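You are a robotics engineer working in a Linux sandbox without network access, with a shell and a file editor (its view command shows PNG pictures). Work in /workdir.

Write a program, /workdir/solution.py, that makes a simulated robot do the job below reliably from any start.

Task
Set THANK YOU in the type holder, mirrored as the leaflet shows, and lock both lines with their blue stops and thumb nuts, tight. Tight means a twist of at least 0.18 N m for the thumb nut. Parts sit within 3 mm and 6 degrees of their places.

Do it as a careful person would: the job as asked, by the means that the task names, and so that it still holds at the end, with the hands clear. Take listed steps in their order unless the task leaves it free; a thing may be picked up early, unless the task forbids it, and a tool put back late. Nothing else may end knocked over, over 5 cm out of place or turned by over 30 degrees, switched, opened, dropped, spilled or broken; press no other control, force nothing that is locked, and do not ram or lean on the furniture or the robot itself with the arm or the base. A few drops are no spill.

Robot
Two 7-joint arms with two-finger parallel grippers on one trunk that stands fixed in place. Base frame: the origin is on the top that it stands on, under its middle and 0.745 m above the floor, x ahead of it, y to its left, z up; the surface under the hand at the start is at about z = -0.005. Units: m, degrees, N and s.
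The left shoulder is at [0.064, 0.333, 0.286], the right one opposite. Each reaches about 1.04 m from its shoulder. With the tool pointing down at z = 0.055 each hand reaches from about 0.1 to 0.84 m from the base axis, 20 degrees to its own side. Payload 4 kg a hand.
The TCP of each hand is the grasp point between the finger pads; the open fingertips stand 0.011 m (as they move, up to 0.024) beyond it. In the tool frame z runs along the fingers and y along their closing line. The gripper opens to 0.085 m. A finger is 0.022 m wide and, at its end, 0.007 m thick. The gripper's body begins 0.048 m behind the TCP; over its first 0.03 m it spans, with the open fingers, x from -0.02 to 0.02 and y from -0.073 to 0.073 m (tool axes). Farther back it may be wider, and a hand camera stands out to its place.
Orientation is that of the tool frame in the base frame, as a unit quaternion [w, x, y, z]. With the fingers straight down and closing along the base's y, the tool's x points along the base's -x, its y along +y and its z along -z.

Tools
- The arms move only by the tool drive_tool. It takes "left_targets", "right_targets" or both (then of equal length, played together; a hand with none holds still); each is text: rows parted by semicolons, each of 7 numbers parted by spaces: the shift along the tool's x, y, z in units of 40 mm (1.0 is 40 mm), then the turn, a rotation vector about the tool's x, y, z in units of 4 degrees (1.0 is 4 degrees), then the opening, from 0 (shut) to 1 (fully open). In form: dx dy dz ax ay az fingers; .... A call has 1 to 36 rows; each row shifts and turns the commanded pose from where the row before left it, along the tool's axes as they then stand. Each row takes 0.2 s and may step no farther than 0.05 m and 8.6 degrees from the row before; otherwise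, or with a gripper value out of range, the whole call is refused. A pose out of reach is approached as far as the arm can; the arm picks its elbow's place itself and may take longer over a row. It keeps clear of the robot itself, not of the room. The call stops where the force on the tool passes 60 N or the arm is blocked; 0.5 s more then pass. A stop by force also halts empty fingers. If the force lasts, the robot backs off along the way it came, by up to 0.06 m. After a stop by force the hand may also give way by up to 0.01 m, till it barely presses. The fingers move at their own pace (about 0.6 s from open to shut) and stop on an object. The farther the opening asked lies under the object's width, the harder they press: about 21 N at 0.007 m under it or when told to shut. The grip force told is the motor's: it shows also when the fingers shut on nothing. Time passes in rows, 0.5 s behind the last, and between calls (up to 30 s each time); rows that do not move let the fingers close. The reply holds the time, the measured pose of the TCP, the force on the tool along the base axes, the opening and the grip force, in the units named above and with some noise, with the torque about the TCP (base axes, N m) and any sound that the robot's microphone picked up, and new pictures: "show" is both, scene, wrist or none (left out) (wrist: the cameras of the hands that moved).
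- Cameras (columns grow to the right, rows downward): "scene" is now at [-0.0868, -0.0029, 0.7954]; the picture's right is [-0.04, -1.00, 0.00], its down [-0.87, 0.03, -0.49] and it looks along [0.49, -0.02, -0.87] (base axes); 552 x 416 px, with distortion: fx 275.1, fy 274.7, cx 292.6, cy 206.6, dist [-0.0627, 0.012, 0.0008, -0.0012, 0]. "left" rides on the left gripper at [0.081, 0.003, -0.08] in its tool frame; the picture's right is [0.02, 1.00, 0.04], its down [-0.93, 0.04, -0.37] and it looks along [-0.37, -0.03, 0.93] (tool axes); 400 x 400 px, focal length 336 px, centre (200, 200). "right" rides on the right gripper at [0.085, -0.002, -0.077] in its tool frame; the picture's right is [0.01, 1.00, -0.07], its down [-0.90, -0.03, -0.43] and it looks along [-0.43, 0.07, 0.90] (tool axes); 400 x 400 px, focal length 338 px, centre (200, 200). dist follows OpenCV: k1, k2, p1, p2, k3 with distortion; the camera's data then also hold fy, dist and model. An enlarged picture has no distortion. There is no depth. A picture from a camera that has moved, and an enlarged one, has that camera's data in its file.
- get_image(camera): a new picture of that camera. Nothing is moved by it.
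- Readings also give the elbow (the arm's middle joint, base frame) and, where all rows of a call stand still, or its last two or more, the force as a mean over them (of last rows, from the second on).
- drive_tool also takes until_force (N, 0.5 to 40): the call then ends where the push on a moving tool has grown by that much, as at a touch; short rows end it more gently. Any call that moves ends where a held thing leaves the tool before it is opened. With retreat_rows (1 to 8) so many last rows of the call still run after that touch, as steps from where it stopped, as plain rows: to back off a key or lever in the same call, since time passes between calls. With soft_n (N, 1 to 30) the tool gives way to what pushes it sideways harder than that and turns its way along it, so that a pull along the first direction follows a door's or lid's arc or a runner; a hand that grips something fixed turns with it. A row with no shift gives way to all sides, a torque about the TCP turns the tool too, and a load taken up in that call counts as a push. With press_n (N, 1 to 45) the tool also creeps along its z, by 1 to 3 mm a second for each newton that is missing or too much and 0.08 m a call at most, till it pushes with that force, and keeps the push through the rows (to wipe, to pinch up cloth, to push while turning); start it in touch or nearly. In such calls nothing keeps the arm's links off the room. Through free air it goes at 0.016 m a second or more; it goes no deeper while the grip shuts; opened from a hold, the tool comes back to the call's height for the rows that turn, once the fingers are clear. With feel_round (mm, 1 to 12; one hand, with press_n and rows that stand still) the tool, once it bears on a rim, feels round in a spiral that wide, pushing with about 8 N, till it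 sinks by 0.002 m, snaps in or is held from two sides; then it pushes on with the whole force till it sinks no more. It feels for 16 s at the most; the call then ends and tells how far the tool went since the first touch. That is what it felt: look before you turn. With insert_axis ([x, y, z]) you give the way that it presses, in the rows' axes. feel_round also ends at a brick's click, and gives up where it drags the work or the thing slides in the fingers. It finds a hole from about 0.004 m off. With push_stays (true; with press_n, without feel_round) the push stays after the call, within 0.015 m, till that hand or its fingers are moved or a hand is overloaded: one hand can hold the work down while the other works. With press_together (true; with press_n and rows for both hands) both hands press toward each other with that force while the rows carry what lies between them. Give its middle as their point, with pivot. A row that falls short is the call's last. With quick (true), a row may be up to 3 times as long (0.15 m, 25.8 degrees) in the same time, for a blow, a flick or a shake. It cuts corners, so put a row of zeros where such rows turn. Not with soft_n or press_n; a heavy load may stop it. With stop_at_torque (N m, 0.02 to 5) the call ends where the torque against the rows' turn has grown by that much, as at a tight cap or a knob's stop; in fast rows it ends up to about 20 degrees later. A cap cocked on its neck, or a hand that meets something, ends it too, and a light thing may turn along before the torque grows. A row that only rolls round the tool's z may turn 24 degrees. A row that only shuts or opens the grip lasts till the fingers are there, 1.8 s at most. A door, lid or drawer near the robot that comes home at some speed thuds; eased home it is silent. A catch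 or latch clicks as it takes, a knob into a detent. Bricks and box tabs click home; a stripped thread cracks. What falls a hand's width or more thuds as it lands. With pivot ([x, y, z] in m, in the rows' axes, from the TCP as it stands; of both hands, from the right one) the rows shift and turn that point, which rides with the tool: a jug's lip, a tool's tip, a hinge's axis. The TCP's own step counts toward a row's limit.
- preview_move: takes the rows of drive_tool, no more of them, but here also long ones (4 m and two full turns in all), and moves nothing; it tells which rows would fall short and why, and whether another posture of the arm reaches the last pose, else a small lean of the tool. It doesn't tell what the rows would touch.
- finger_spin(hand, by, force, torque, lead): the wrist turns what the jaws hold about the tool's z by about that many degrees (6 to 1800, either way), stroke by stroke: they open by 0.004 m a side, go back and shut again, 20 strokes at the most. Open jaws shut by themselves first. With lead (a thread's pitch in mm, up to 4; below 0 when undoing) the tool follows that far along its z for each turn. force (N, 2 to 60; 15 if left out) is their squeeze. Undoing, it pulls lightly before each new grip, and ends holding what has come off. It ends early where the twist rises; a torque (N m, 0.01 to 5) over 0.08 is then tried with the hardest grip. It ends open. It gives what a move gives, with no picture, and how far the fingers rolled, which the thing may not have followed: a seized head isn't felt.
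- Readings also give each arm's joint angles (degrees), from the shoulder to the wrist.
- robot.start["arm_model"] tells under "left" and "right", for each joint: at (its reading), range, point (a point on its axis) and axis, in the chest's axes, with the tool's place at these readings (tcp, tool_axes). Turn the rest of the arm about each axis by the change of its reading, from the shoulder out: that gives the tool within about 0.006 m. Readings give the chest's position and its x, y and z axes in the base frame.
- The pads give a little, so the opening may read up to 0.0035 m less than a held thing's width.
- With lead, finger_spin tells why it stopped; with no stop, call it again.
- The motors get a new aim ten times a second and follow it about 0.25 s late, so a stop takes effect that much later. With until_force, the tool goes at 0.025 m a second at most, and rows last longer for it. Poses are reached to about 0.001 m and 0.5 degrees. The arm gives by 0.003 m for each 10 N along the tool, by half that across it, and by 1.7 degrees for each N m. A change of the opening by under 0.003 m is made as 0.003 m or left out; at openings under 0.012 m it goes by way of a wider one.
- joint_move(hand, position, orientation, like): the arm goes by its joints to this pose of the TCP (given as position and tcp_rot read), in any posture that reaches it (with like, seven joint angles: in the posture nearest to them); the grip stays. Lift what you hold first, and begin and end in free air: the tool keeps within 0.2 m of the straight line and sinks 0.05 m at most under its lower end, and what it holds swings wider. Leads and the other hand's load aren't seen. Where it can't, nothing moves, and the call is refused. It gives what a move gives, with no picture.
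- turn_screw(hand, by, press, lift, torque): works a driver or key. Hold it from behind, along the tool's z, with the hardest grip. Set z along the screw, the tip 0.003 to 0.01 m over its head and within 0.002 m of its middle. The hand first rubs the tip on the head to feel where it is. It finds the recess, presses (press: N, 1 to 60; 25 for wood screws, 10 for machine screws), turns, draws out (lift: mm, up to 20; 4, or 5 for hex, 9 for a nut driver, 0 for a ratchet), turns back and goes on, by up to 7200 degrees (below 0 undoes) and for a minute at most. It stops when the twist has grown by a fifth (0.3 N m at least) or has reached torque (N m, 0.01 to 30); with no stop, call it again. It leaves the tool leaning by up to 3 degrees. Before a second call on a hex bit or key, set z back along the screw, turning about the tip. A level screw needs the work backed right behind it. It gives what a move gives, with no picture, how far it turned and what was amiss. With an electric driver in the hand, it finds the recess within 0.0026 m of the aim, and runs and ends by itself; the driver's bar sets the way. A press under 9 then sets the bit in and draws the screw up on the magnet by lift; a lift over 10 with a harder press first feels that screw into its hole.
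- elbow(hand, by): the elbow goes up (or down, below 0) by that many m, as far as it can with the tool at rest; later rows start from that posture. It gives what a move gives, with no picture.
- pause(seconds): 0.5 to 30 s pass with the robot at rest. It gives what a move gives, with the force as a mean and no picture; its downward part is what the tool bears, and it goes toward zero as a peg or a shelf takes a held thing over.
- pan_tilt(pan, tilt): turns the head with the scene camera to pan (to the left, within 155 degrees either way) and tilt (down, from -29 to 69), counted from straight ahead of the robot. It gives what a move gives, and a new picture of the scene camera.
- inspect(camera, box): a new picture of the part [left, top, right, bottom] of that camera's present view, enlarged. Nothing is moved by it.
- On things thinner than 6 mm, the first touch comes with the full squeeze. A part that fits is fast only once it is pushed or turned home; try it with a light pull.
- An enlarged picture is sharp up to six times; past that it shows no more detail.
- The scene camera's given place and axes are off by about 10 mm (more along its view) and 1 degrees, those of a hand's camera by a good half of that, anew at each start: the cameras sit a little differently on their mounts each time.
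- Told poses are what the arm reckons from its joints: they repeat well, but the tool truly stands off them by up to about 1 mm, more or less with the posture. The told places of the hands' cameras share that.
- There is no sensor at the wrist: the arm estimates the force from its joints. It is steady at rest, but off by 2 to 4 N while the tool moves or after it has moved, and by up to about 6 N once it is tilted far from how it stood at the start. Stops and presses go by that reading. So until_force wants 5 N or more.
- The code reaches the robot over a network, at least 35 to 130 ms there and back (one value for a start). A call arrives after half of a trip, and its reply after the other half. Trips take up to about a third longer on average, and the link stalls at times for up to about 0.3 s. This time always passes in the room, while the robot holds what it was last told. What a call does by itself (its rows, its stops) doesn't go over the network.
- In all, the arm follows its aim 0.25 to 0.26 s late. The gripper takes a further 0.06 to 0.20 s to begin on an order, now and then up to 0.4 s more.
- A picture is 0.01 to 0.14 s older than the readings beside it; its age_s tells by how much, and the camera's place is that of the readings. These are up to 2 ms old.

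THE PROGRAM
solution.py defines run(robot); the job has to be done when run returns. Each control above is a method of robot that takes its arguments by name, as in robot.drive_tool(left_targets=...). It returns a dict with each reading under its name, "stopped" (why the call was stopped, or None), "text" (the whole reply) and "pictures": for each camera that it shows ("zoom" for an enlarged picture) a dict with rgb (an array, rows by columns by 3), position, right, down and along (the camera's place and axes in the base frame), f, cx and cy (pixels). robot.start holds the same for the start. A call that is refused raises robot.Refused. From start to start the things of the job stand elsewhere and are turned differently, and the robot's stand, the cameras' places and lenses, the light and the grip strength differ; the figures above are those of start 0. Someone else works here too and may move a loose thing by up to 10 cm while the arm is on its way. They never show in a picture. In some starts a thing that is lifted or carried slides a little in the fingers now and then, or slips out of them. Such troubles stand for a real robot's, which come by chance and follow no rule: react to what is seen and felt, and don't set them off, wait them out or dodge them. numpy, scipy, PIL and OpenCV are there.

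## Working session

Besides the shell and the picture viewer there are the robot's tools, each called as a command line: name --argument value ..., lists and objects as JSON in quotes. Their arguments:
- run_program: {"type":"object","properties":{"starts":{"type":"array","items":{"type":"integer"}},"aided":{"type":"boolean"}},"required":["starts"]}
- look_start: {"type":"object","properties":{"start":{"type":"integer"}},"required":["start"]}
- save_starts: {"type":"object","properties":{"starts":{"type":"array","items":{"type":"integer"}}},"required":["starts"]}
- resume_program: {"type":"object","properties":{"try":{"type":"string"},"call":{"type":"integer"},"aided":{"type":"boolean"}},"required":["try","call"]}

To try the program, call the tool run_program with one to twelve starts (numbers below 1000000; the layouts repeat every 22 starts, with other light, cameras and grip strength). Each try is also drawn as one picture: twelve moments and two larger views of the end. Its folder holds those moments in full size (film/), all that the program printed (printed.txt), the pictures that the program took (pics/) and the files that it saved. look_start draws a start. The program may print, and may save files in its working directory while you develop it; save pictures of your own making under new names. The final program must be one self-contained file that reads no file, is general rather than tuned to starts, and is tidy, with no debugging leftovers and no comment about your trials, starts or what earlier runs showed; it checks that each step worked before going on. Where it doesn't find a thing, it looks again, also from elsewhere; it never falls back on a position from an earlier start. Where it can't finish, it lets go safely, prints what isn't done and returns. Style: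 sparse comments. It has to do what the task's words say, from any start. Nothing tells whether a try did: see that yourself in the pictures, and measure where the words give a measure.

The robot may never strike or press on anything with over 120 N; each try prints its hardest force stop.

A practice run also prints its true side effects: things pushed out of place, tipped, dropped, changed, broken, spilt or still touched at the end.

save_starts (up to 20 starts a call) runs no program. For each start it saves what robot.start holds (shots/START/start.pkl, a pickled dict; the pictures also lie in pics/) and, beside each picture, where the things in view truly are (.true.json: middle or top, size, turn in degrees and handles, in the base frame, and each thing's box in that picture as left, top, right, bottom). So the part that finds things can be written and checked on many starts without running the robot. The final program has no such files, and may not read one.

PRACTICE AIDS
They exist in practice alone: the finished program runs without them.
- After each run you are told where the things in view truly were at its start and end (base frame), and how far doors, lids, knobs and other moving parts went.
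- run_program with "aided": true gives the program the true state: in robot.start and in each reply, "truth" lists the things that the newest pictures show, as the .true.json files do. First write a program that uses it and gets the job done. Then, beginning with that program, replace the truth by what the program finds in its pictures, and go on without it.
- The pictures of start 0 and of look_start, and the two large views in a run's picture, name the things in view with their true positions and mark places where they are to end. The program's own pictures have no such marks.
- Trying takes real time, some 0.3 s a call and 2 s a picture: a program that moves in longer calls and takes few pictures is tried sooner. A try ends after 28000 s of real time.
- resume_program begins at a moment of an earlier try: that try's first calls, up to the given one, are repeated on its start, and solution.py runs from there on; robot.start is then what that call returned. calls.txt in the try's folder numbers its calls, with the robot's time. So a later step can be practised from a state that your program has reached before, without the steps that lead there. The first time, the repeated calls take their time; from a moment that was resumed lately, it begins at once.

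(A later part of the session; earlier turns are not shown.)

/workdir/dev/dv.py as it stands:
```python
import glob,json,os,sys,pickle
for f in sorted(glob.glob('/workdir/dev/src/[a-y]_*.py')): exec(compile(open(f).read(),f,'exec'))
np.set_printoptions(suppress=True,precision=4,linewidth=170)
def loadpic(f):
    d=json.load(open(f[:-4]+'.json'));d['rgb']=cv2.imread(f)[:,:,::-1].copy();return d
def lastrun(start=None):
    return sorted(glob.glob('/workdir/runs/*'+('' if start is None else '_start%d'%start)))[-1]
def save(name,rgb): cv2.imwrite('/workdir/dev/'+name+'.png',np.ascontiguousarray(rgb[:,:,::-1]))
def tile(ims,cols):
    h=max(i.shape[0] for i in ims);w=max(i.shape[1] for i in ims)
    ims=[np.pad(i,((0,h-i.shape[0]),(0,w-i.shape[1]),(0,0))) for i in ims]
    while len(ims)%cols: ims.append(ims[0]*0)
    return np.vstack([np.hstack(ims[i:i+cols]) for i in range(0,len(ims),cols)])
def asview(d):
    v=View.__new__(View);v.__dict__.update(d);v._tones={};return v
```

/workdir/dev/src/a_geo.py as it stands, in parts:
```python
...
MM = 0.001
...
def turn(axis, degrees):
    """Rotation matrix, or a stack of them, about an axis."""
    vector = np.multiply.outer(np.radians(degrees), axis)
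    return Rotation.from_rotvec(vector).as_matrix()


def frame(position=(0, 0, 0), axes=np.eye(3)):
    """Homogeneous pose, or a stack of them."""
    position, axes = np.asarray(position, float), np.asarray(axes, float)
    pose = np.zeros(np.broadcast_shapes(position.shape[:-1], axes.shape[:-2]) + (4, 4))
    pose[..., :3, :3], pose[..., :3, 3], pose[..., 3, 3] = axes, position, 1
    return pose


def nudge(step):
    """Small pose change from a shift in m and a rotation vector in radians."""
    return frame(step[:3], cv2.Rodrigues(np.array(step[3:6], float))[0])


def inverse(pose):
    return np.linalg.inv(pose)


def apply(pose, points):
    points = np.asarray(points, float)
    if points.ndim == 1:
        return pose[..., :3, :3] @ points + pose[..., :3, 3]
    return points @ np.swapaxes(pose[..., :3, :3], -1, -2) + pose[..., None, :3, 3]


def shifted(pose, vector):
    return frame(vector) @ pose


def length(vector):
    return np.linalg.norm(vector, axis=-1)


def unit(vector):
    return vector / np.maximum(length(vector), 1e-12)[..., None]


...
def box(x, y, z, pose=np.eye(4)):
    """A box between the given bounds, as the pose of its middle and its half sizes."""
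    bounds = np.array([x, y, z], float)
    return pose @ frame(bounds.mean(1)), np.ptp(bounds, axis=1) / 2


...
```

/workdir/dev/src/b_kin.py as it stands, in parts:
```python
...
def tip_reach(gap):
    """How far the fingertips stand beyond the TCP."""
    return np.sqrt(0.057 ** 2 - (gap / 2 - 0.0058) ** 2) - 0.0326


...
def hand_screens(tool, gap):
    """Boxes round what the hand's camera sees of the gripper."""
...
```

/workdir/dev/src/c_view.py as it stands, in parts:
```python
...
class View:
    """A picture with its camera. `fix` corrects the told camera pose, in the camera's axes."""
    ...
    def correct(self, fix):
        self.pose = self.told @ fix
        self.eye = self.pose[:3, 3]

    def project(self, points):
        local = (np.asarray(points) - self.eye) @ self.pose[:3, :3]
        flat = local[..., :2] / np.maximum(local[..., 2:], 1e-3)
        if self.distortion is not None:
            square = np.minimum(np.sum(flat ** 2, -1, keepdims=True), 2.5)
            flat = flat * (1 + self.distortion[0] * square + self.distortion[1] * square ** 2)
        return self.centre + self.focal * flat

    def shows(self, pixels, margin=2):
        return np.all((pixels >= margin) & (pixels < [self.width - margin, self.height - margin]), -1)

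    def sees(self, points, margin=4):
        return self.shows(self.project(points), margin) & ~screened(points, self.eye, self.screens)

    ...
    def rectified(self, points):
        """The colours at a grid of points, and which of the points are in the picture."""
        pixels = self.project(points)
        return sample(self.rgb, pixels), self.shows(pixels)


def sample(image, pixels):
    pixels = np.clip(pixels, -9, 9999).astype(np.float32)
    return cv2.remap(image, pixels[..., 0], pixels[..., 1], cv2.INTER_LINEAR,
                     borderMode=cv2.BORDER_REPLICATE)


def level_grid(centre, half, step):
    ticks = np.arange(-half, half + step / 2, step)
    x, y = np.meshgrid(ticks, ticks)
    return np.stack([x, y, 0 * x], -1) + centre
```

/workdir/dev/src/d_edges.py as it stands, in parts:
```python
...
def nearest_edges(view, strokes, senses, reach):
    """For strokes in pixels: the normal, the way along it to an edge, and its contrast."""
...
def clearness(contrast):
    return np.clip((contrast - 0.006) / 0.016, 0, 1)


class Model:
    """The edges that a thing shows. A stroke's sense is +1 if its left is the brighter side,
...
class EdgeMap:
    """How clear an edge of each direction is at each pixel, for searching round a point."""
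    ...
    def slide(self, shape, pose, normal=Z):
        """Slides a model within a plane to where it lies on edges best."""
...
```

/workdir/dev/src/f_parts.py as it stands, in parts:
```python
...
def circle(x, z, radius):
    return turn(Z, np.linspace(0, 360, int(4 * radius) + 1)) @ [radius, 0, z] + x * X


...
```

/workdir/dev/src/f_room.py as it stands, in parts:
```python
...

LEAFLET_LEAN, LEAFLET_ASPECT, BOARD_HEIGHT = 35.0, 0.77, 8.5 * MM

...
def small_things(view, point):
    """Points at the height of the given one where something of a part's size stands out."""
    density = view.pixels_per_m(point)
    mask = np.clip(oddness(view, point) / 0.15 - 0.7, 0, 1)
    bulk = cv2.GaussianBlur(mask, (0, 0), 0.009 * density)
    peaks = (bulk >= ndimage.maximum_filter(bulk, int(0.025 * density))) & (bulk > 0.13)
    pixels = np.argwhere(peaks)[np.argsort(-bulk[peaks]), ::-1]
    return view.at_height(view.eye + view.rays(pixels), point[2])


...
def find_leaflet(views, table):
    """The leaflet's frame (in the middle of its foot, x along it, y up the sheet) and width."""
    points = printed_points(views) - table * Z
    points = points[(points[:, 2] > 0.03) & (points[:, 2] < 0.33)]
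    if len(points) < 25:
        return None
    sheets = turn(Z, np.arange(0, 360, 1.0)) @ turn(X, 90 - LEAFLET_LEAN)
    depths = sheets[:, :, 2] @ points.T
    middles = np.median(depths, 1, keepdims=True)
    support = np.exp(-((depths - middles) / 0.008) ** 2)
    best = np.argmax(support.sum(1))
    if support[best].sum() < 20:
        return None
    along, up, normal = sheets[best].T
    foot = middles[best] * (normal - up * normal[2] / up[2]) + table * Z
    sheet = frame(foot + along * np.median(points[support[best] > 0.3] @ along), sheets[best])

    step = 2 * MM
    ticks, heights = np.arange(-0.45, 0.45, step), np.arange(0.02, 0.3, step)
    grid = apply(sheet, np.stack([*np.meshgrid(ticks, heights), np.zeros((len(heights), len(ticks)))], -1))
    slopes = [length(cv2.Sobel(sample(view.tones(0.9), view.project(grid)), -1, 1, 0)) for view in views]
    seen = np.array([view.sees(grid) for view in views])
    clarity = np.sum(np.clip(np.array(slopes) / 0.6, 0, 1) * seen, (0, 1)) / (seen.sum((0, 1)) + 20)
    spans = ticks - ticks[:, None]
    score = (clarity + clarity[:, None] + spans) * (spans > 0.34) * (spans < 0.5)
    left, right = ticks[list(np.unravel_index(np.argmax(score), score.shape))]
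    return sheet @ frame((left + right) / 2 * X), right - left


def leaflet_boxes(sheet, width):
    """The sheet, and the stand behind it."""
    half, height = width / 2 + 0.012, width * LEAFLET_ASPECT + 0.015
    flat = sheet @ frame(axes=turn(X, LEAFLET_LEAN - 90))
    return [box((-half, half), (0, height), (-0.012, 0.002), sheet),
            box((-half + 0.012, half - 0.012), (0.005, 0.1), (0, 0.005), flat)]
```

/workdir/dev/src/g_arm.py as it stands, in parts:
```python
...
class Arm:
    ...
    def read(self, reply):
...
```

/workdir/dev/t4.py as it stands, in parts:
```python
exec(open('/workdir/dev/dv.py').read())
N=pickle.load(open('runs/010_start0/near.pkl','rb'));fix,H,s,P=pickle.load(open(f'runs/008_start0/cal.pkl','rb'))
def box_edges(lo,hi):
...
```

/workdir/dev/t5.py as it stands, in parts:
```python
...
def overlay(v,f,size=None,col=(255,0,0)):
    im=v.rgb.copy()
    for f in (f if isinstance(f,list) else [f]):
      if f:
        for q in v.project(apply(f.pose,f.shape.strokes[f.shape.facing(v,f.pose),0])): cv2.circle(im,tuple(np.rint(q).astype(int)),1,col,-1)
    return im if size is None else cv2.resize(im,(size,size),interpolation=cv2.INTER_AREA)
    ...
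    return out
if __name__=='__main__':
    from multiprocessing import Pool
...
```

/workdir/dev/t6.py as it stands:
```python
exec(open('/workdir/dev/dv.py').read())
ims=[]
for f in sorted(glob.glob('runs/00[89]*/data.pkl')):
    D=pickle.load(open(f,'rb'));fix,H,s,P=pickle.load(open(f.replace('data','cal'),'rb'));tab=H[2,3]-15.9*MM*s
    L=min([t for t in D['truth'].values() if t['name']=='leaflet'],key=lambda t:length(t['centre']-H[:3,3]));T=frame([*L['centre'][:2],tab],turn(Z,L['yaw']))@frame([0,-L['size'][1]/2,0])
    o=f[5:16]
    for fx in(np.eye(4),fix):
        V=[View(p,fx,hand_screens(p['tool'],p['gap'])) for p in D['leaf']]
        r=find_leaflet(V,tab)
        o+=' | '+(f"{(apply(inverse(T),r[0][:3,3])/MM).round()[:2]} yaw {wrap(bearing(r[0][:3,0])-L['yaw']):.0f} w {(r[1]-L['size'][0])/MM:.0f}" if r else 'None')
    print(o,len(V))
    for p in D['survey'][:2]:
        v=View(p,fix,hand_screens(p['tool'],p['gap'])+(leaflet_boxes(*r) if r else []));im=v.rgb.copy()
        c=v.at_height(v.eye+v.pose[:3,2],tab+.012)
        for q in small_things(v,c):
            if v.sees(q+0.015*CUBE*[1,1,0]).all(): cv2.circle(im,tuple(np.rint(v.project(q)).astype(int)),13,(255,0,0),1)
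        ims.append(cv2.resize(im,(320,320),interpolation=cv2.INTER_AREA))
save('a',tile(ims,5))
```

View /workdir/dev/a.png

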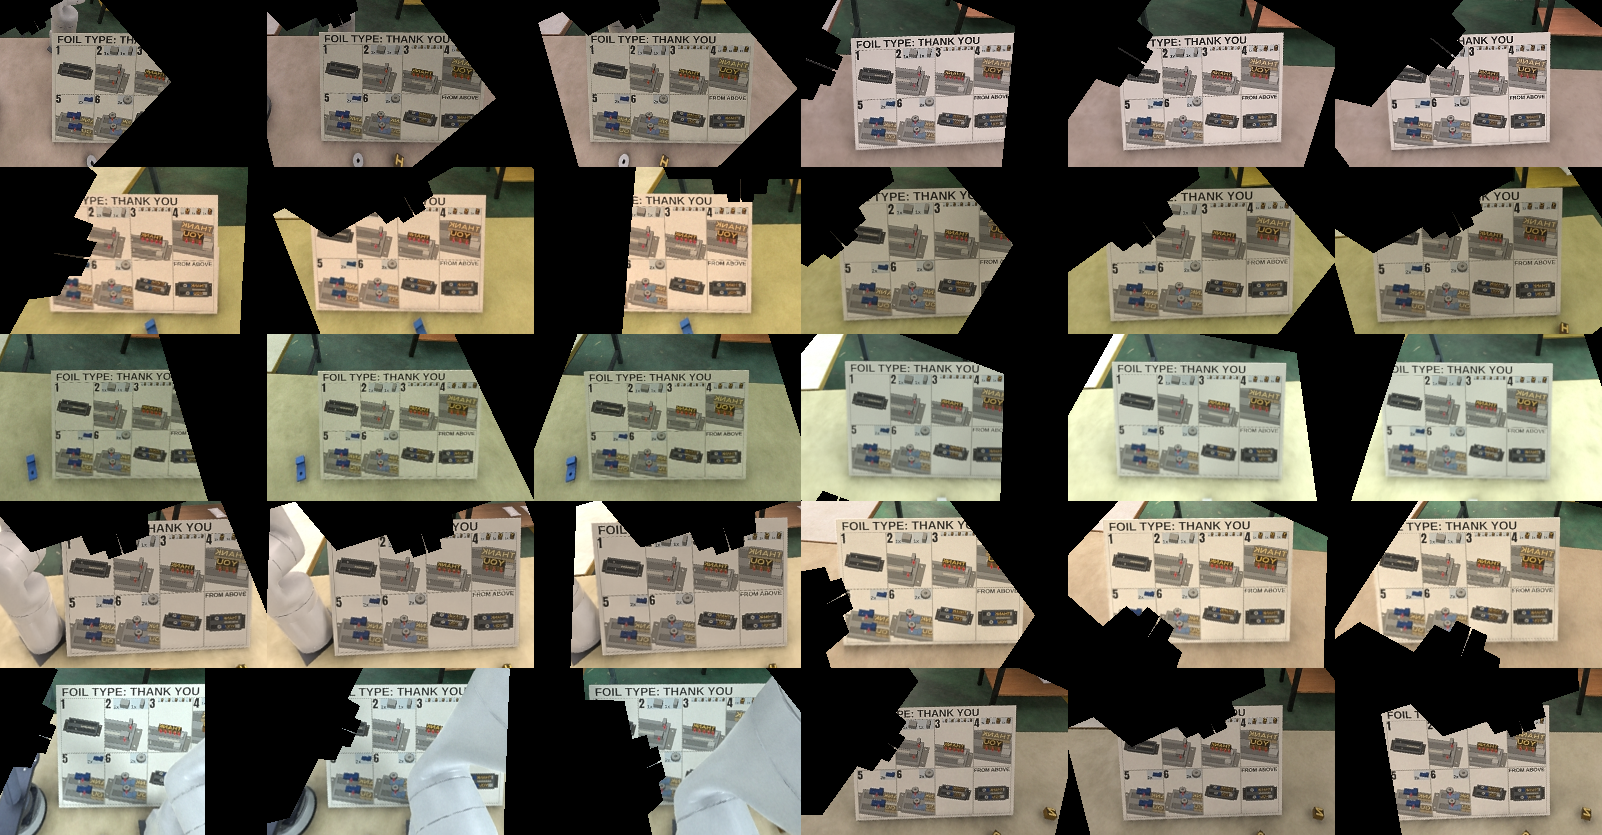

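```bash
cd /workdir; cat > dev/src/e_holder.py <<'E'


# ---------------------------------------------------------------- the holder
# Its frame lies on the rim, between the channels' closed ends; x points away from the studs
# and y toward the first line. Sizes are nominal, in mm, and are scaled to what is seen.

CHANNEL_Y, CHANNEL_WIDTH, CHANNEL_LENGTH, CHANNEL_DEPTH = (24.45, -24.45), 23.45, 163.5, 5.0
STUD_X, STUD_TOP = (-130.6, -115.8), 15.8
BODY_X, BODY_Y, BODY_HEIGHT = (-171.0, 7.3), (-48.5, 48.5), 15.9
FLANGE_X, FLANGE_Y = (-185.0, 21.0), (-39.0, 39.0)
LABEL_X, LABEL_Y, LABEL_Z = (-92.35, -10.35), (-5.85, 5.85), 2.2
HOLDER_MIDDLE = np.array([-80 * MM, 0, 0])
USUAL_SCALE = 0.97


def holder_model(scale):
    def outline(xs, ys, z):
        return [(xs[i], ys[j], z) for i, j in ((0, 0), (1, 0), (1, 1), (0, 1), (0, 0))]

    rims = [outline((-CHANNEL_LENGTH, 0), (y - CHANNEL_WIDTH / 2, y + CHANNEL_WIDTH / 2), 0) for y in CHANNEL_Y]
    boxes = [box(BODY_X, BODY_Y, (-BODY_HEIGHT, 0)), box(FLANGE_X, FLANGE_Y, (-BODY_HEIGHT, -5)),
             box(LABEL_X, LABEL_Y, (0, LABEL_Z))]
    boxes += [box((x - 3, x + 3), (y - 3, y + 3), (0, STUD_TOP)) for x, y in zip(STUD_X, CHANNEL_Y)]
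    return Model({-1: rims, 1: [outline(LABEL_X, LABEL_Y, LABEL_Z)]}, 2.0, scale, boxes)


def holder_shades(points):
    """Rough brightness of the holder and the table round it."""
    x, y = points[..., 0] / MM / USUAL_SCALE, abs(points[..., 1]) / MM / USUAL_SCALE
    channel = (-CHANNEL_LENGTH, 0), CHANNEL_Y[0] + CHANNEL_WIDTH * np.array([-0.5, 0.5])
    shade = np.ones(x.shape, np.float32)
    for xs, ys, value in ((FLANGE_X, FLANGE_Y, 0.1), (BODY_X, BODY_Y, 0.4), (*channel, 0), (LABEL_X, LABEL_Y, 1.2)):
        shade[(x > xs[0]) & (x < xs[1]) & (y > ys[0]) & (y < ys[1])] = value
    return shade


def spot_holder(view, centre, half, step):
    """The likeliest poses of the holder within a square of the table, as (likeness, pose)."""
    def band(image):
        return cv2.GaussianBlur(image, (0, 0), 1) - cv2.GaussianBlur(image, (0, 0), 0.02 / step)

    grid = level_grid(centre, half + 0.12, step)
    colours, inside = view.rectified(grid)
    tone = band(np.log(colours.astype(np.float32).mean(-1) + 40)) * inside
    patch = level_grid([0, 0, 0], 0.12, step)
    headings = np.arange(0, 360, 4)
    likeness = np.stack([
        cv2.matchTemplate(tone, band(holder_shades(patch @ turn(Z, heading) + HOLDER_MIDDLE)),
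                          cv2.TM_CCOEFF_NORMED) for heading in headings])
    edge = len(patch) // 2
    middles = grid[edge:, edge:][:likeness.shape[1], :likeness.shape[2]]
    likeness *= view.shows(view.project(middles))
    found = []
    for _ in range(3):
        k, row, column = np.unravel_index(np.argmax(likeness), likeness.shape)
        pose = frame(middles[row, column], turn(Z, headings[k])) @ frame(-HOLDER_MIDDLE)
        found.append((float(likeness[k, row, column]), pose))
        likeness[:, length(middles - middles[row, column]) < 0.08] = 0
    return found


def track_holder(view, model, pose):
    """The holder as one picture shows it, from a pose that may be off by 3 cm."""
    middle = apply(pose, HOLDER_MIDDLE)
    edges = EdgeMap(view, middle, 0.03)
    starts = [edges.slide(model, shifted(pose, (view.eye - middle) * share)).pose for share in (-0.05, 0, 0.05)]
    return max((model.fit([view], start, [15, 15, 15, 3, 3, 4], (8, 6, 5, 4, 3, 2)) for start in starts),
               key=merit_of)


def fit_camera(sightings, holder, scale, holder_known):
    """The error of a hand camera's mount, and the holder's pose and scale, from pairs of a
    picture and the holder as that picture shows it."""
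    marks = holder_model(1.0).strokes[::4, 0]
    seen = []
    for view, sighting in sightings:
        points = apply(sighting.pose, sighting.shape.strokes[::4, 0])
        seen.append((view, marks[view.sees(points)], view.project(points[view.sees(points)])))
    doubt = [1.5 * MM] * 3 + [1e-4, 1e-4, 0.003, 1e-4] if holder_known else [0.03] * 3 + [1e-4, 1e-4, 0.1, 0.1]
    spreads = np.array([8 * MM] * 3 + [0.015] * 3 + doubt + ([0.4 * MM] * 3 + [8e-4] * 3) * len(seen))

    def misses(scaled):
        values, rows = scaled * spreads, [scaled]
        for (view, points, pixels), slack in zip(seen, values[13:].reshape(-1, 6)):
            view.correct(nudge(values) @ nudge(slack))
            drawn = view.project(apply(holder @ nudge(values[6:]), points * (scale + values[12])))
            rows.append((drawn - pixels).ravel() / 0.4)
        return np.concatenate(rows)

    values = least_squares(misses, np.zeros(len(spreads)), loss="soft_l1", f_scale=2).x * spreads
    return nudge(values), holder @ nudge(values[6:]), scale + values[12]
E
python3 - <<'E'
p='dev/src/f_room.py';s=open(p).read()
s=s.replace("35.0, 0.77","30.0, 0.73").replace("0.009 * density)","0.007 * density)").replace("bulk > 0.13","bulk > 0.3").replace("int(0.025 * density)","int(0.03 * density)")
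a=s.index("    middles = np.median(depths");b=s.index("def leaflet_boxes")
s=s[:a]+'''    middles = np.median(depths, 1, keepdims=True)
    support = np.exp(-((depths - middles) / 0.006) ** 2)
    best = np.argmax(support.sum(1))
    if support[best].sum() < 20:
        return None
    along, up, normal = sheets[best].T
    sheet = frame(middles[best] * (normal - up * normal[2] / up[2]) + table * Z, sheets[best])
    marks = points[support[best] > 0.3] @ along

    # The sheet is ruled into four by two panels under a title.
    xs, ys = np.median(marks) + np.arange(-0.45, 0.45, 2 * MM), np.arange(0.02, 0.4, 2 * MM)
    grid = apply(sheet, np.stack(np.broadcast_arrays(xs, ys[:, None], 0), -1))
    tones = [sample(view.tones(0.9), view.project(grid)) for view in views]
    seen = np.array([view.sees(grid) for view in views])

    def ruled(order, within, axis):
        slopes = np.clip([length(cv2.Sobel(tone, -1, *order)) / 0.4 for tone in tones], 0, 1)
        clarity = np.sum(slopes * within, (0, axis)) / (within.sum((0, axis)) + 20)
        clarity = ndimage.gaussian_filter1d(clarity, 2)
        return clarity - ndimage.median_filter(clarity, 21)

    columns = ruled((1, 0), seen & (ys[:, None] < 0.27), 1)
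    rows = ruled((0, 1), seen & (abs(xs - np.median(marks)) < 0.2), 2)
    middle, width = (v.reshape(-1, 1) for v in np.meshgrid(xs[100:-100:2], np.arange(0.33, 0.52, 0.004)))
    score = (np.interp(middle + width * np.linspace(-0.49, 0.49, 5), xs, columns) @ [2, 1, 1, 1, 2]
             + np.interp(width * [0.335, LEAFLET_ASPECT], ys, rows) @ [1, 2]
             + 6 * np.mean(abs(marks - middle) < width / 2, 1))
    return sheet @ frame(middle[np.argmax(score)] * X), width[np.argmax(score), 0]


'''+s[b:]
s=s.replace("(0.005, 0.1), (0, 0.005), flat)","(0.005, 0.46 * width), (0, 0.005), flat)")
open(p,'w').write(s)
E
python3 dev/t6.py
cat > dev/t8.py <<'E'
exec(open('/workdir/dev/t5.py').read().split('def job')[0])
def boxes(im,v,B,col=(0,255,0)):
    for p,h in B:
        c=v.project(apply(p,h*np.array(list(itertools.product((-1,1),repeat=3))))).clip(-3000,3000).astype(int)
        for i in range(8):
            for j in range(i):
                if bin(i^j).count('1')==1: cv2.line(im,tuple(c[i]),tuple(c[j]),col,1)
    return im
if __name__=='__main__':
  ims=[]
  for f in sorted(glob.glob('runs/00[89]*/data.pkl')):
    D=pickle.load(open(f,'rb'));fix,H,s,P=pickle.load(open(f.replace('data','cal'),'rb'));M=holder_model(USUAL_SCALE);t0=time.time()
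    V=[View(p,np.eye(4),hand_screens(p['tool'],p['gap'])) for p in D['cal']+[D['high']]]
    S=[(v,track_holder(v,M,D['H'])) for v in V];f2,H2,s2=fit_camera(S,D['H'],USUAL_SCALE,False)
    tip=apply(inverse(D['mount']@fix),0.025*Z)
    print(f[5:16],np.round([x.share for _,x in S],2),'tip',((apply(D['mount']@f2,tip)-0.025*Z)/MM).round(1),'H',((H2-H)[:3,3]/MM).round(1),round(s,3),round(s2,3),round(time.time()-t0,1))
    if 'start11' in f or 'start2/' in f:
        p=D['survey'][0];v=View(p,f2);ims.append(boxes(v.rgb.copy(),v,hand_screens(p['tool'],p['gap'])+[box((.01,.11),(-.38,-.28),(0,.001))]))
  fix,H,s,P=pickle.load(open('runs/008_start0/cal.pkl','rb'));M=holder_model(s)
  for n in('s1','s4'):
    d,T,g=pickle.load(open(f'runs/014_start0/{n}.pkl','rb'));v=asview(d);v.screens=hand_screens(T,g);r=M.fit([v],H,[2,2,.7,0,0,.3]);print(r.share,apply(inverse(H),r.place)/MM)
    ims.append(boxes(overlay(v,r),v,v.screens))
  N=[n for n in pickle.load(open('runs/010_start0/near.pkl','rb')) if n[0]=='stud']
  for n in N:
    v=asview(n[3]);v.screens=[];r=M.fit([v],H,[2,2,.7,0,0,.3]);v.rgb=(255*(v.rgb/255)**.6).astype(np.uint8);ims.append(overlay(v,r))
  save('a',tile(ims,4))
E
python3 dev/t8.py
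```

```text
008_start0/ | [3. 0.] yaw -1 w -9 | [-1. -4.] yaw -1 w -5 3
008_start16 | [-5. -5.] yaw -1 w 5 | [ 2. -4.] yaw 0 w 1 3
009_start1/ | [ 11. -10.] yaw 2 w -8 | [ 3. -2.] yaw 1 w 0 3
009_start11 | [-3.  4.] yaw 0 w -13 | [-2.  2.] yaw 2 w -5 3
009_start13 | [ 1. -7.] yaw -1 w 1 | [ 1. -2.] yaw -1 w -3 3
009_start2/ | [-8.  1.] yaw -0 w -3 | [ 4. -1.] yaw -0 w -3 3
009_start20 | [-3. -6.] yaw 1 w 8 | [1. 0.] yaw -1 w -4 3
009_start4/ | [  1. -13.] yaw 0 w -23 | [ 3. -1.] yaw 0 w -3 3
009_start6/ | [17. 13.] yaw 2 w 21 | [-1. -5.] yaw -1 w 1 3
009_start9/ | [ -5. -17.] yaw -1 w -6 | [ 0. -1.] yaw 0 w -2 3
008_start0/ [1. 1. 1. 1. 1. 1. 1.] tip [ 0.6 -0.6 -3. ] H [ 1.2 -0.9  1.8] 0.998 1.004 1.0
008_start16 [1.   1.   0.43 1.   1.   1.   1.  ] tip [ 3.8  0.3 -5.7] H [0.7 0.4 5.8] 0.911 0.913 1.4
009_start1/ [1.   1.   0.83 0.91 1.   1.   1.  ] tip [0.3 0.4 1.5] H [4.5 3.3 1.4] 0.925 0.919 1.1
009_start11 [0.99 0.99 0.99 0.97 1.   1.   1.  ] tip [ 0.4  0.1 -1.9] H [ 0.1 -0.6  0.3] 0.952 0.958 0.9
009_start13 [1. 1. 1. 1. 1. 1. 1.] tip [ 0.1  0.4 -2. ] H [-0.4 -0.7  1.2] 0.978 0.982 0.9
009_start2/ [0.99 1.   1.   1.   1.   1.   1.  ] tip [0.  1.  0.9] H [ 0.3  0.5 -0.6] 0.996 0.997 1.1
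009_start20 [1. 1. 1. 1. 1. 1. 1.] tip [-0.6 -1.   0.1] H [-1.2  1.4  0.8] 0.929 0.925 1.0
009_start4/ [0.99 1.   0.99 1.   1.   1.   1.  ] tip [ 1.  -0.1 -1.5] H [ 0.7 -0.1  0.3] 0.993 1.001 1.0
009_start6/ [1.   0.99 0.83 1.   1.   0.98 1.  ] tip [-4.9  3.  20.4] H [ -5.1   4.6 -18.7] 0.953 0.947 1.2
009_start9/ [0.99 1.   0.97 0.98 1.   1.   1.  ] tip [ 0.7  0.5 -2.7] H [1.1 0.5 1.1] 0.989 0.995 1.0
0.6964467113245515 [ 0.8686 -0.4669  2.1486]
0.6998415571161174 [ 0.7871 -0.0347  2.741 ]
```

View /workdir/dev/a.png

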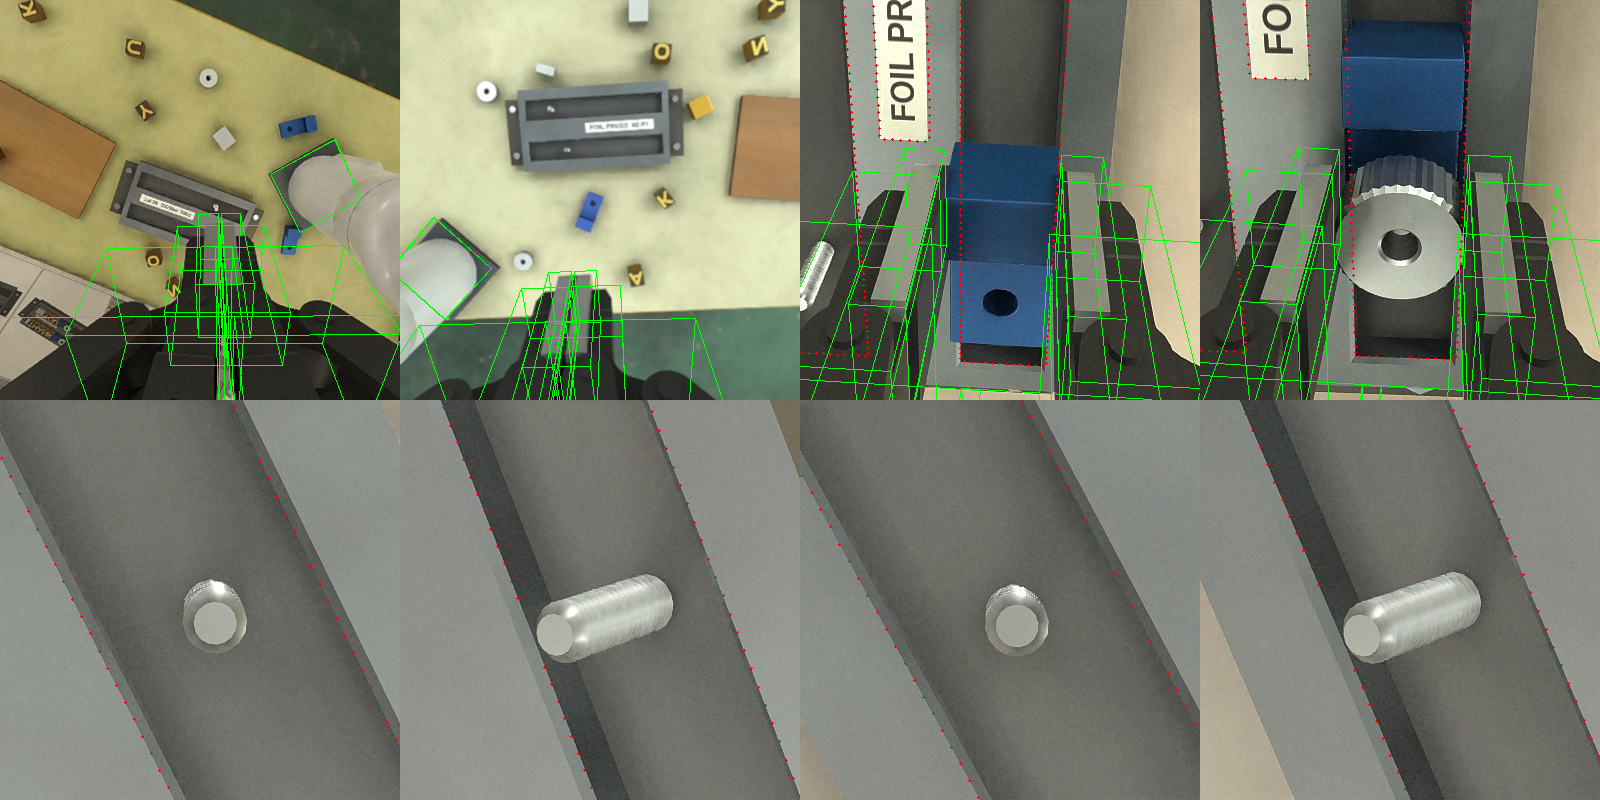

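```bash
cd /workdir; cat > dev/t9.py <<'E'
exec(open('/workdir/dev/t8.py').read().split("if __name__")[0])
def outline(xs, ys, z): return [(xs[i], ys[j], z) for i, j in ((0, 0), (1, 0), (1, 1), (0, 1), (0, 0))]
def lines(d):
    return [outline((d[0],d[1]),(y-d[3]/2,y+d[3]/2),d[4]) for y in(d[2],-d[2])]+[outline((d[5],d[6]),(-d[7],d[7]),d[8]),outline(LABEL_X,(-d[9],d[9]),2.2)]
def S(d,n=12):
    E=np.array([[a,b] for l in lines(d) for a,b in itertools.pairwise(l)]);t=(np.arange(n)+1)/(n+1);m=E[:,None,0]+t[:,None]*(E[:,None,1]-E[:,None,0])
    return np.stack([m,m+unit(E[:,1]-E[:,0])[:,None]*0.2],2).reshape(-1,2,3)*MM
sense=np.repeat([-1,-1,0,1],48)
ims=[]
for f in sorted(glob.glob('runs/00[89]*/data.pkl')):
    D=pickle.load(open(f,'rb'));fix,H,s,P=pickle.load(open(f.replace('data','cal'),'rb'));M=holder_model(s)
    V=[View(p,fix,hand_screens(p['tool'],p['gap'])) for p in D['cal']];T=[track_holder(v,M,H) for v in V];V,T=zip(*[(v,t.pose) for v,t in zip(V,T) if t.share>.9])
    x=np.r_[-163.5,0,24.45,23.45,0,-171,7.3,48.3,2,5.85,np.zeros(6*len(V))];x0=x.copy()
    W=lambda x:[apply(t@nudge(x[10+6*i:]*[MM,MM,MM,.01,.01,.01]+0) if 0 else t@nudge(x[10+6*i:16+6*i]*[MM,MM,MM,.01,.01,.01]),S(x)*s) for i,t in enumerate(T)]
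    for reach in(3,2,2):
        O=[]
        for v,w in zip(V,W(x)):
            u=v.project(w);n,o,c=nearest_edges(v,u,sense,reach);O.append((u[:,0]+n*o[:,None],n,clearness(c)*v.sees(w[:,0])))
        x=least_squares(lambda x:np.concatenate([((v.project(w[:,0])-o[0])*o[1]).sum(1)*o[2] for v,w,o in zip(V,W(x),O)]+[(x-x0)*.01]),x,loss='cauchy',f_scale=.3).x
    print(f[5:16],x[:10].round(2))
fix,H,s,P=pickle.load(open('runs/008_start0/cal.pkl','rb'));M=holder_model(s)
for n in('s1','s4','s5'):
    d,T,g=pickle.load(open(f'runs/014_start0/{n}.pkl','rb'));im=(255*(d['rgb']/255)**.6).astype(np.uint8)
    ims.append(cv2.resize(im[{'s1':np.s_[0:180,20:330],'s4':np.s_[220:400,50:360],'s5':np.s_[40:220,90:400]}[n]],None,fx=2.5,fy=2.5,interpolation=cv2.INTER_CUBIC))
save('a',tile(ims,2))
E
python3 dev/t9.py
```

```text
008_start0/ [-163.58   -0.11   24.44   23.69    0.11 -171.69    7.95   48.98    2.02    5.81]
008_start16 [-163.72    0.38   24.46   23.48    0.05 -171.82    8.04   49.12    1.87    5.8 ]
009_start1/ [-162.69   -0.07   24.43   23.36    0.42 -171.43    7.82   48.94    1.64    5.94]
009_start11 [-163.36   -0.12   24.49   23.19    0.   -171.8     7.91   49.04    1.75    5.89]
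009_start13 [-163.8     0.26   24.57   23.81   -0.66 -171.68    7.9    48.99    1.86    5.87]
009_start2/ [-162.82   -0.3    24.44   23.4    -0.11 -171.45    7.89   48.82    1.66    5.99]
009_start20 [-163.5     0.14   24.46   23.73    0.02 -171.57    7.88   48.89    1.93    5.89]
009_start4/ [-163.61   -0.08   24.5    23.55   -0.3  -171.77    8.05   49.09    1.41    5.88]
009_start6/ [-163.23   -0.01   24.41   22.75   -0.61 -171.13    7.8    48.77    1.87    6.  ]
009_start9/ [-163.61   -0.03   24.51   23.33   -0.13 -171.68    7.92   48.99    2.06    5.83]
```

View /workdir/dev/a.png

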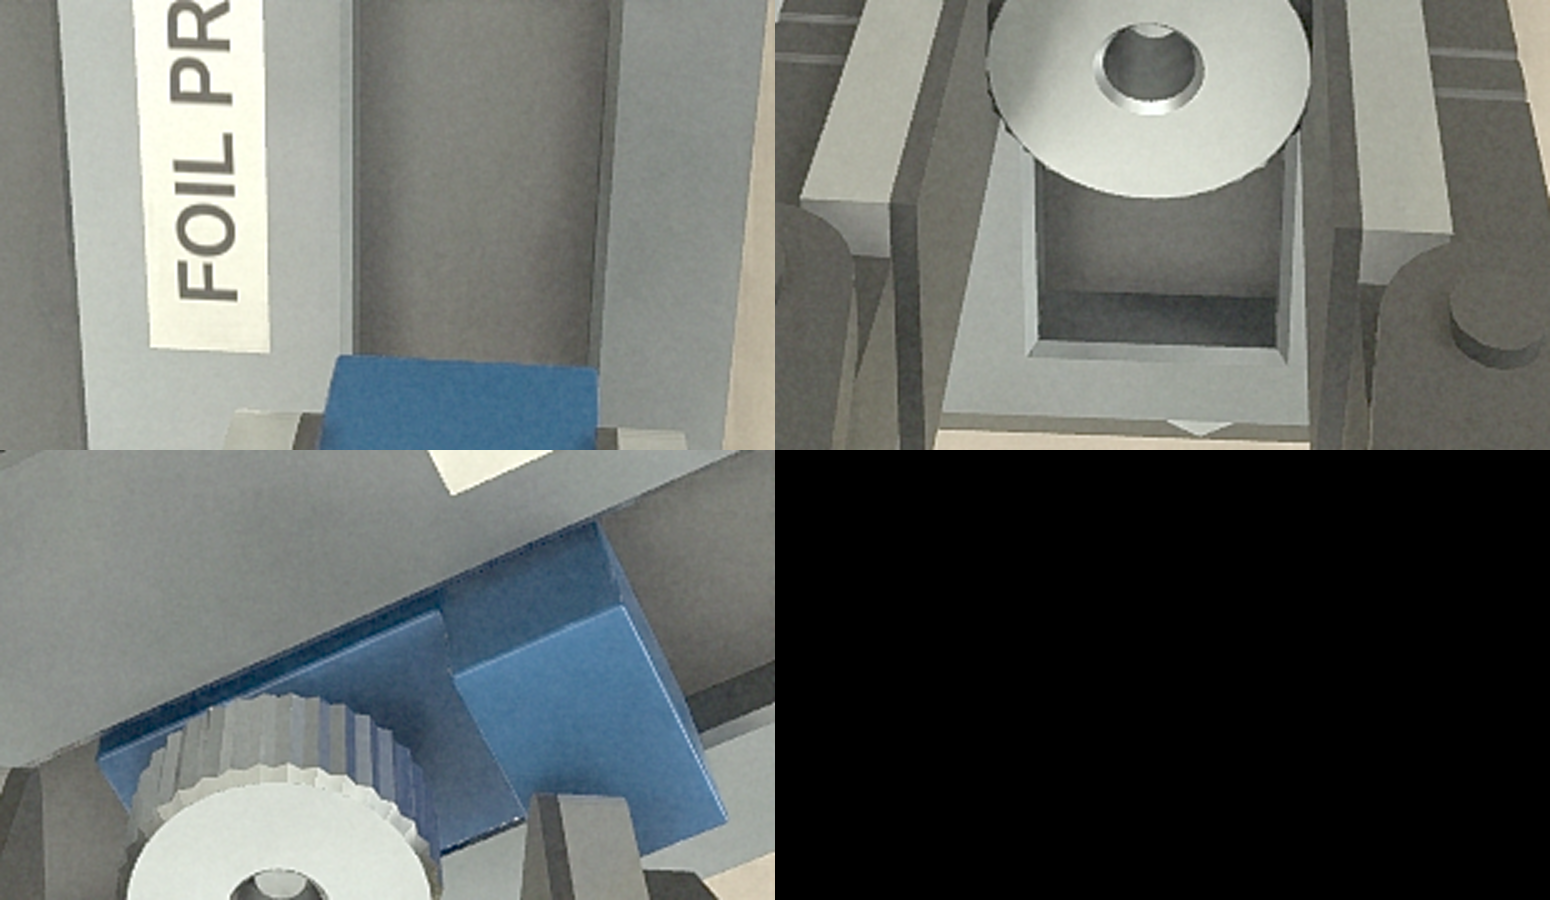

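```bash
cd /workdir; python3 - <<'E'
p='dev/src/e_holder.py';s=open(p).read()
a=s.index("CHANNEL_Y, CHANNEL_WIDTH");b=s.index("def holder_shades")
s=s[:a]+'''CHANNEL_Y, CHANNEL_WIDTH, CHANNEL_LENGTH, CHANNEL_DEPTH = (24.5, -24.5), 22.6, 162.7, 7.0
CHAMFER, STUD_X, STUD_TOP = 1.1, (-130.1, -115.3), 14.0
BODY_X, BODY_Y, BODY_HEIGHT = (-171.15, 8.45), (-49.0, 49.0), 18.0
FLANGE_X, FLANGE_Y = (-185.0, 22.0), (-39.0, 39.0)
LABEL_X, LABEL_Y = (-91.85, -9.85), (-5.85, 5.85)
HOLDER_MIDDLE = np.array([-79 * MM, 0, 0])
USUAL_SCALE = 0.97


def outline(xs, ys, z, margin=0):
    xs, ys = np.add(xs, (-margin, margin)), np.add(ys, (-margin, margin))
    return [(xs[i], ys[j], z) for i, j in ((0, 0), (1, 0), (1, 1), (0, 1), (0, 0))]


def holder_model(scale):
    channels = [((-CHANNEL_LENGTH, 0), (y - CHANNEL_WIDTH / 2, y + CHANNEL_WIDTH / 2)) for y in CHANNEL_Y]
    lines = {-1: [outline(*channel, -CHAMFER) for channel in channels],
             0: [outline(*channel, 0, CHAMFER) for channel in channels] + [outline(BODY_X, BODY_Y, 0)],
             1: [outline(LABEL_X, LABEL_Y, 0.2)]}
    boxes = [box(BODY_X, BODY_Y, (-BODY_HEIGHT, -CHAMFER)), box(FLANGE_X, FLANGE_Y, (-BODY_HEIGHT, -7))]
    boxes += [box((x - 3, x + 3), (y - 3, y + 3), (0, STUD_TOP)) for x, y in zip(STUD_X, CHANNEL_Y)]
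    return Model(lines, 2.0, scale, boxes)


def pad_model(gap):
    """The grey strips that the finger pads turn toward the hand's camera, in the tool frame."""
    y, tip = gap / 2 / MM, tip_reach(gap) / MM
    strips = [np.roll(outline(ys, (tip - 36.1, tip - 2), 10.7), 1, 1)
              for ys in ((y + 1.6, y + 6.9), (-y - 6.9, -y - 1.6))]
    return Model({sense: [strip[k:k + 2] for strip in strips for k in (sense, sense + 2)]
                  for sense in (0, 1)}, 0.8, 1.0)


'''+s[b:]
s=s.replace("lies on the rim","lies on its top")
open(p,'w').write(s)
E
cat > dev/t10.py <<'E'
exec(open('/workdir/dev/t8.py').read().split("if __name__")[0])
ims=[]
for f in sorted(glob.glob('runs/00[89]*/data.pkl')):
    D=pickle.load(open(f,'rb'));M=holder_model(USUAL_SCALE);t0=time.time()
    V=[View(p,np.eye(4),hand_screens(p['tool'],p['gap'])) for p in D['cal']+[D['high']]]
    H2,s2,f2=D['H'],USUAL_SCALE,np.eye(4)
    for it in range(2):
        M=holder_model(s2)
        for v in V: v.correct(f2)
        S=[(v,track_holder(v,M,H2)) for v in V];f2,H2,s2=fit_camera([x for x in S if x[1].share>.7],H2,s2,False)
    o=[]
    for p in D['cal']:
        if p['gap']<.015: continue
        v=View(p,f2);Pm=pad_model(p['opening']);T=p['tool']
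        r=Pm.fit([v],EdgeMap(v,T[:3,3],.006).slide(Pm,T,T[:3,0]).pose,[.01,3,3,0,0,0],axes=T[:3,:3]);o.append([*apply(inverse(T),r.place)[1:]/MM,r.share])
    ims.append(cv2.resize(overlay(v,r)[230:,40:360],None,fx=1.25,fy=1.25))
    tz=np.mean([t['foot_top_z'][0] for t in D['truth'].values() if t['name']=='leaflet'])
    print(f[5:16],np.round([x.share for _,x in S],2),round(s2,3),'table err',round((H2[2,3]-tz)/MM-18*s2,1),'pad',np.median(o,0).round(2),np.std(o,0).round(2),(f2[:3,3]/MM).round(1))
fix,H,s,P=pickle.load(open('runs/008_start0/cal.pkl','rb'));M=holder_model(s);H=H@frame([-.0005,0,.002])
for n in('s1','s4'):
    d,T,g=pickle.load(open(f'runs/014_start0/{n}.pkl','rb'));v=asview(d);v.screens=hand_screens(T,g);r=M.fit([v],H,[2,2,.7,0,0,.3]);print(r.share,apply(inverse(H),r.place)/MM)
    v.rgb=(255*(v.rgb/255)**.6).astype(np.uint8);o=np.array({'s1':(20,0),'s4':(50,260)}[n]);im=cv2.resize(v.rgb[o[1]:o[1]+120,o[0]:o[0]+320],None,fx=2.5,fy=2.5,interpolation=cv2.INTER_CUBIC)
    for q in v.project(apply(r.pose,M.strokes[:,0])): cv2.circle(im,tuple(np.rint((q-o+.5)*2.5-.5).clip(-99,9999).astype(int)),1,(255,0,0),-1)
    ims.append(im)
save('a',np.vstack([tile(ims[:8],4),tile(ims[-2:],2)]))
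E
python3 dev/t10.py
```

```text
008_start0/ [0.92 0.99 0.87 0.89 0.95 0.92 0.99] 0.995 table err 2.2 pad [-0.38 -2.02  0.93] [0.17 0.22 0.02] [ 1.   2.2 -6.3]
008_start16 [0.94 0.98 0.88 0.86 1.   0.92 1.  ] 0.907 table err 0.8 pad [-0.06 -0.26  0.93] [0.24 0.13 0.01] [-4.8 -4.8  4.7]
009_start1/ [0.97 0.99 0.92 0.92 0.99 0.95 0.99] 0.922 table err 1.4 pad [ 0.2  -0.14  0.95] [0.08 0.24 0.02] [ 2.2  2.6 -5. ]
009_start11 [0.96 0.99 0.89 0.84 0.94 0.93 1.  ] 0.956 table err 1.8 pad [-0.2  -1.37  0.94] [0.12 0.25 0.03] [-2.4  3.7 -6.2]
009_start13 [0.99 1.   0.9  0.81 1.   0.93 1.  ] 0.975 table err 0.8 pad [ 0.29 -1.25  0.92] [0.27 0.28 0.01] [-0.2 -3.7  1.3]
009_start2/ [0.93 0.98 0.88 0.89 0.9  0.91 1.  ] 0.997 table err -0.0 pad [0.47 1.49 0.9 ] [0.27 0.3  0.02] [10.6  1.6 -2.9]
009_start20 [0.97 1.   0.9  0.93 1.   1.   1.  ] 0.919 table err -1.1 pad [0.03 1.59 0.93] [0.23 0.28 0.14] [-3. -3.  9.]
009_start4/ [0.95 0.97 0.9  0.87 0.97 0.98 1.  ] 0.995 table err 1.8 pad [-0.04 -1.54  0.91] [0.17 0.16 0.13] [4.4 1.4 1.2]
009_start6/ [0.87 0.93 0.84 0.88 0.95 0.89 0.97] 0.947 table err 2.1 pad [-0.31 -0.63  0.96] [0.15 0.28 0.03] [-2.5  3.  -7. ]
009_start9/ [0.95 0.99 0.89 0.89 0.98 0.9  1.  ] 0.991 table err 1.1 pad [-0.27 -0.57  0.94] [0.27 0.38 0.03] [-6.6  1.6 -8.9]
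0.6958619587664817 [-0.8933 -0.0324 -0.1697]
0.6512281091198238 [-0.0681  0.2801  1.1568]
```

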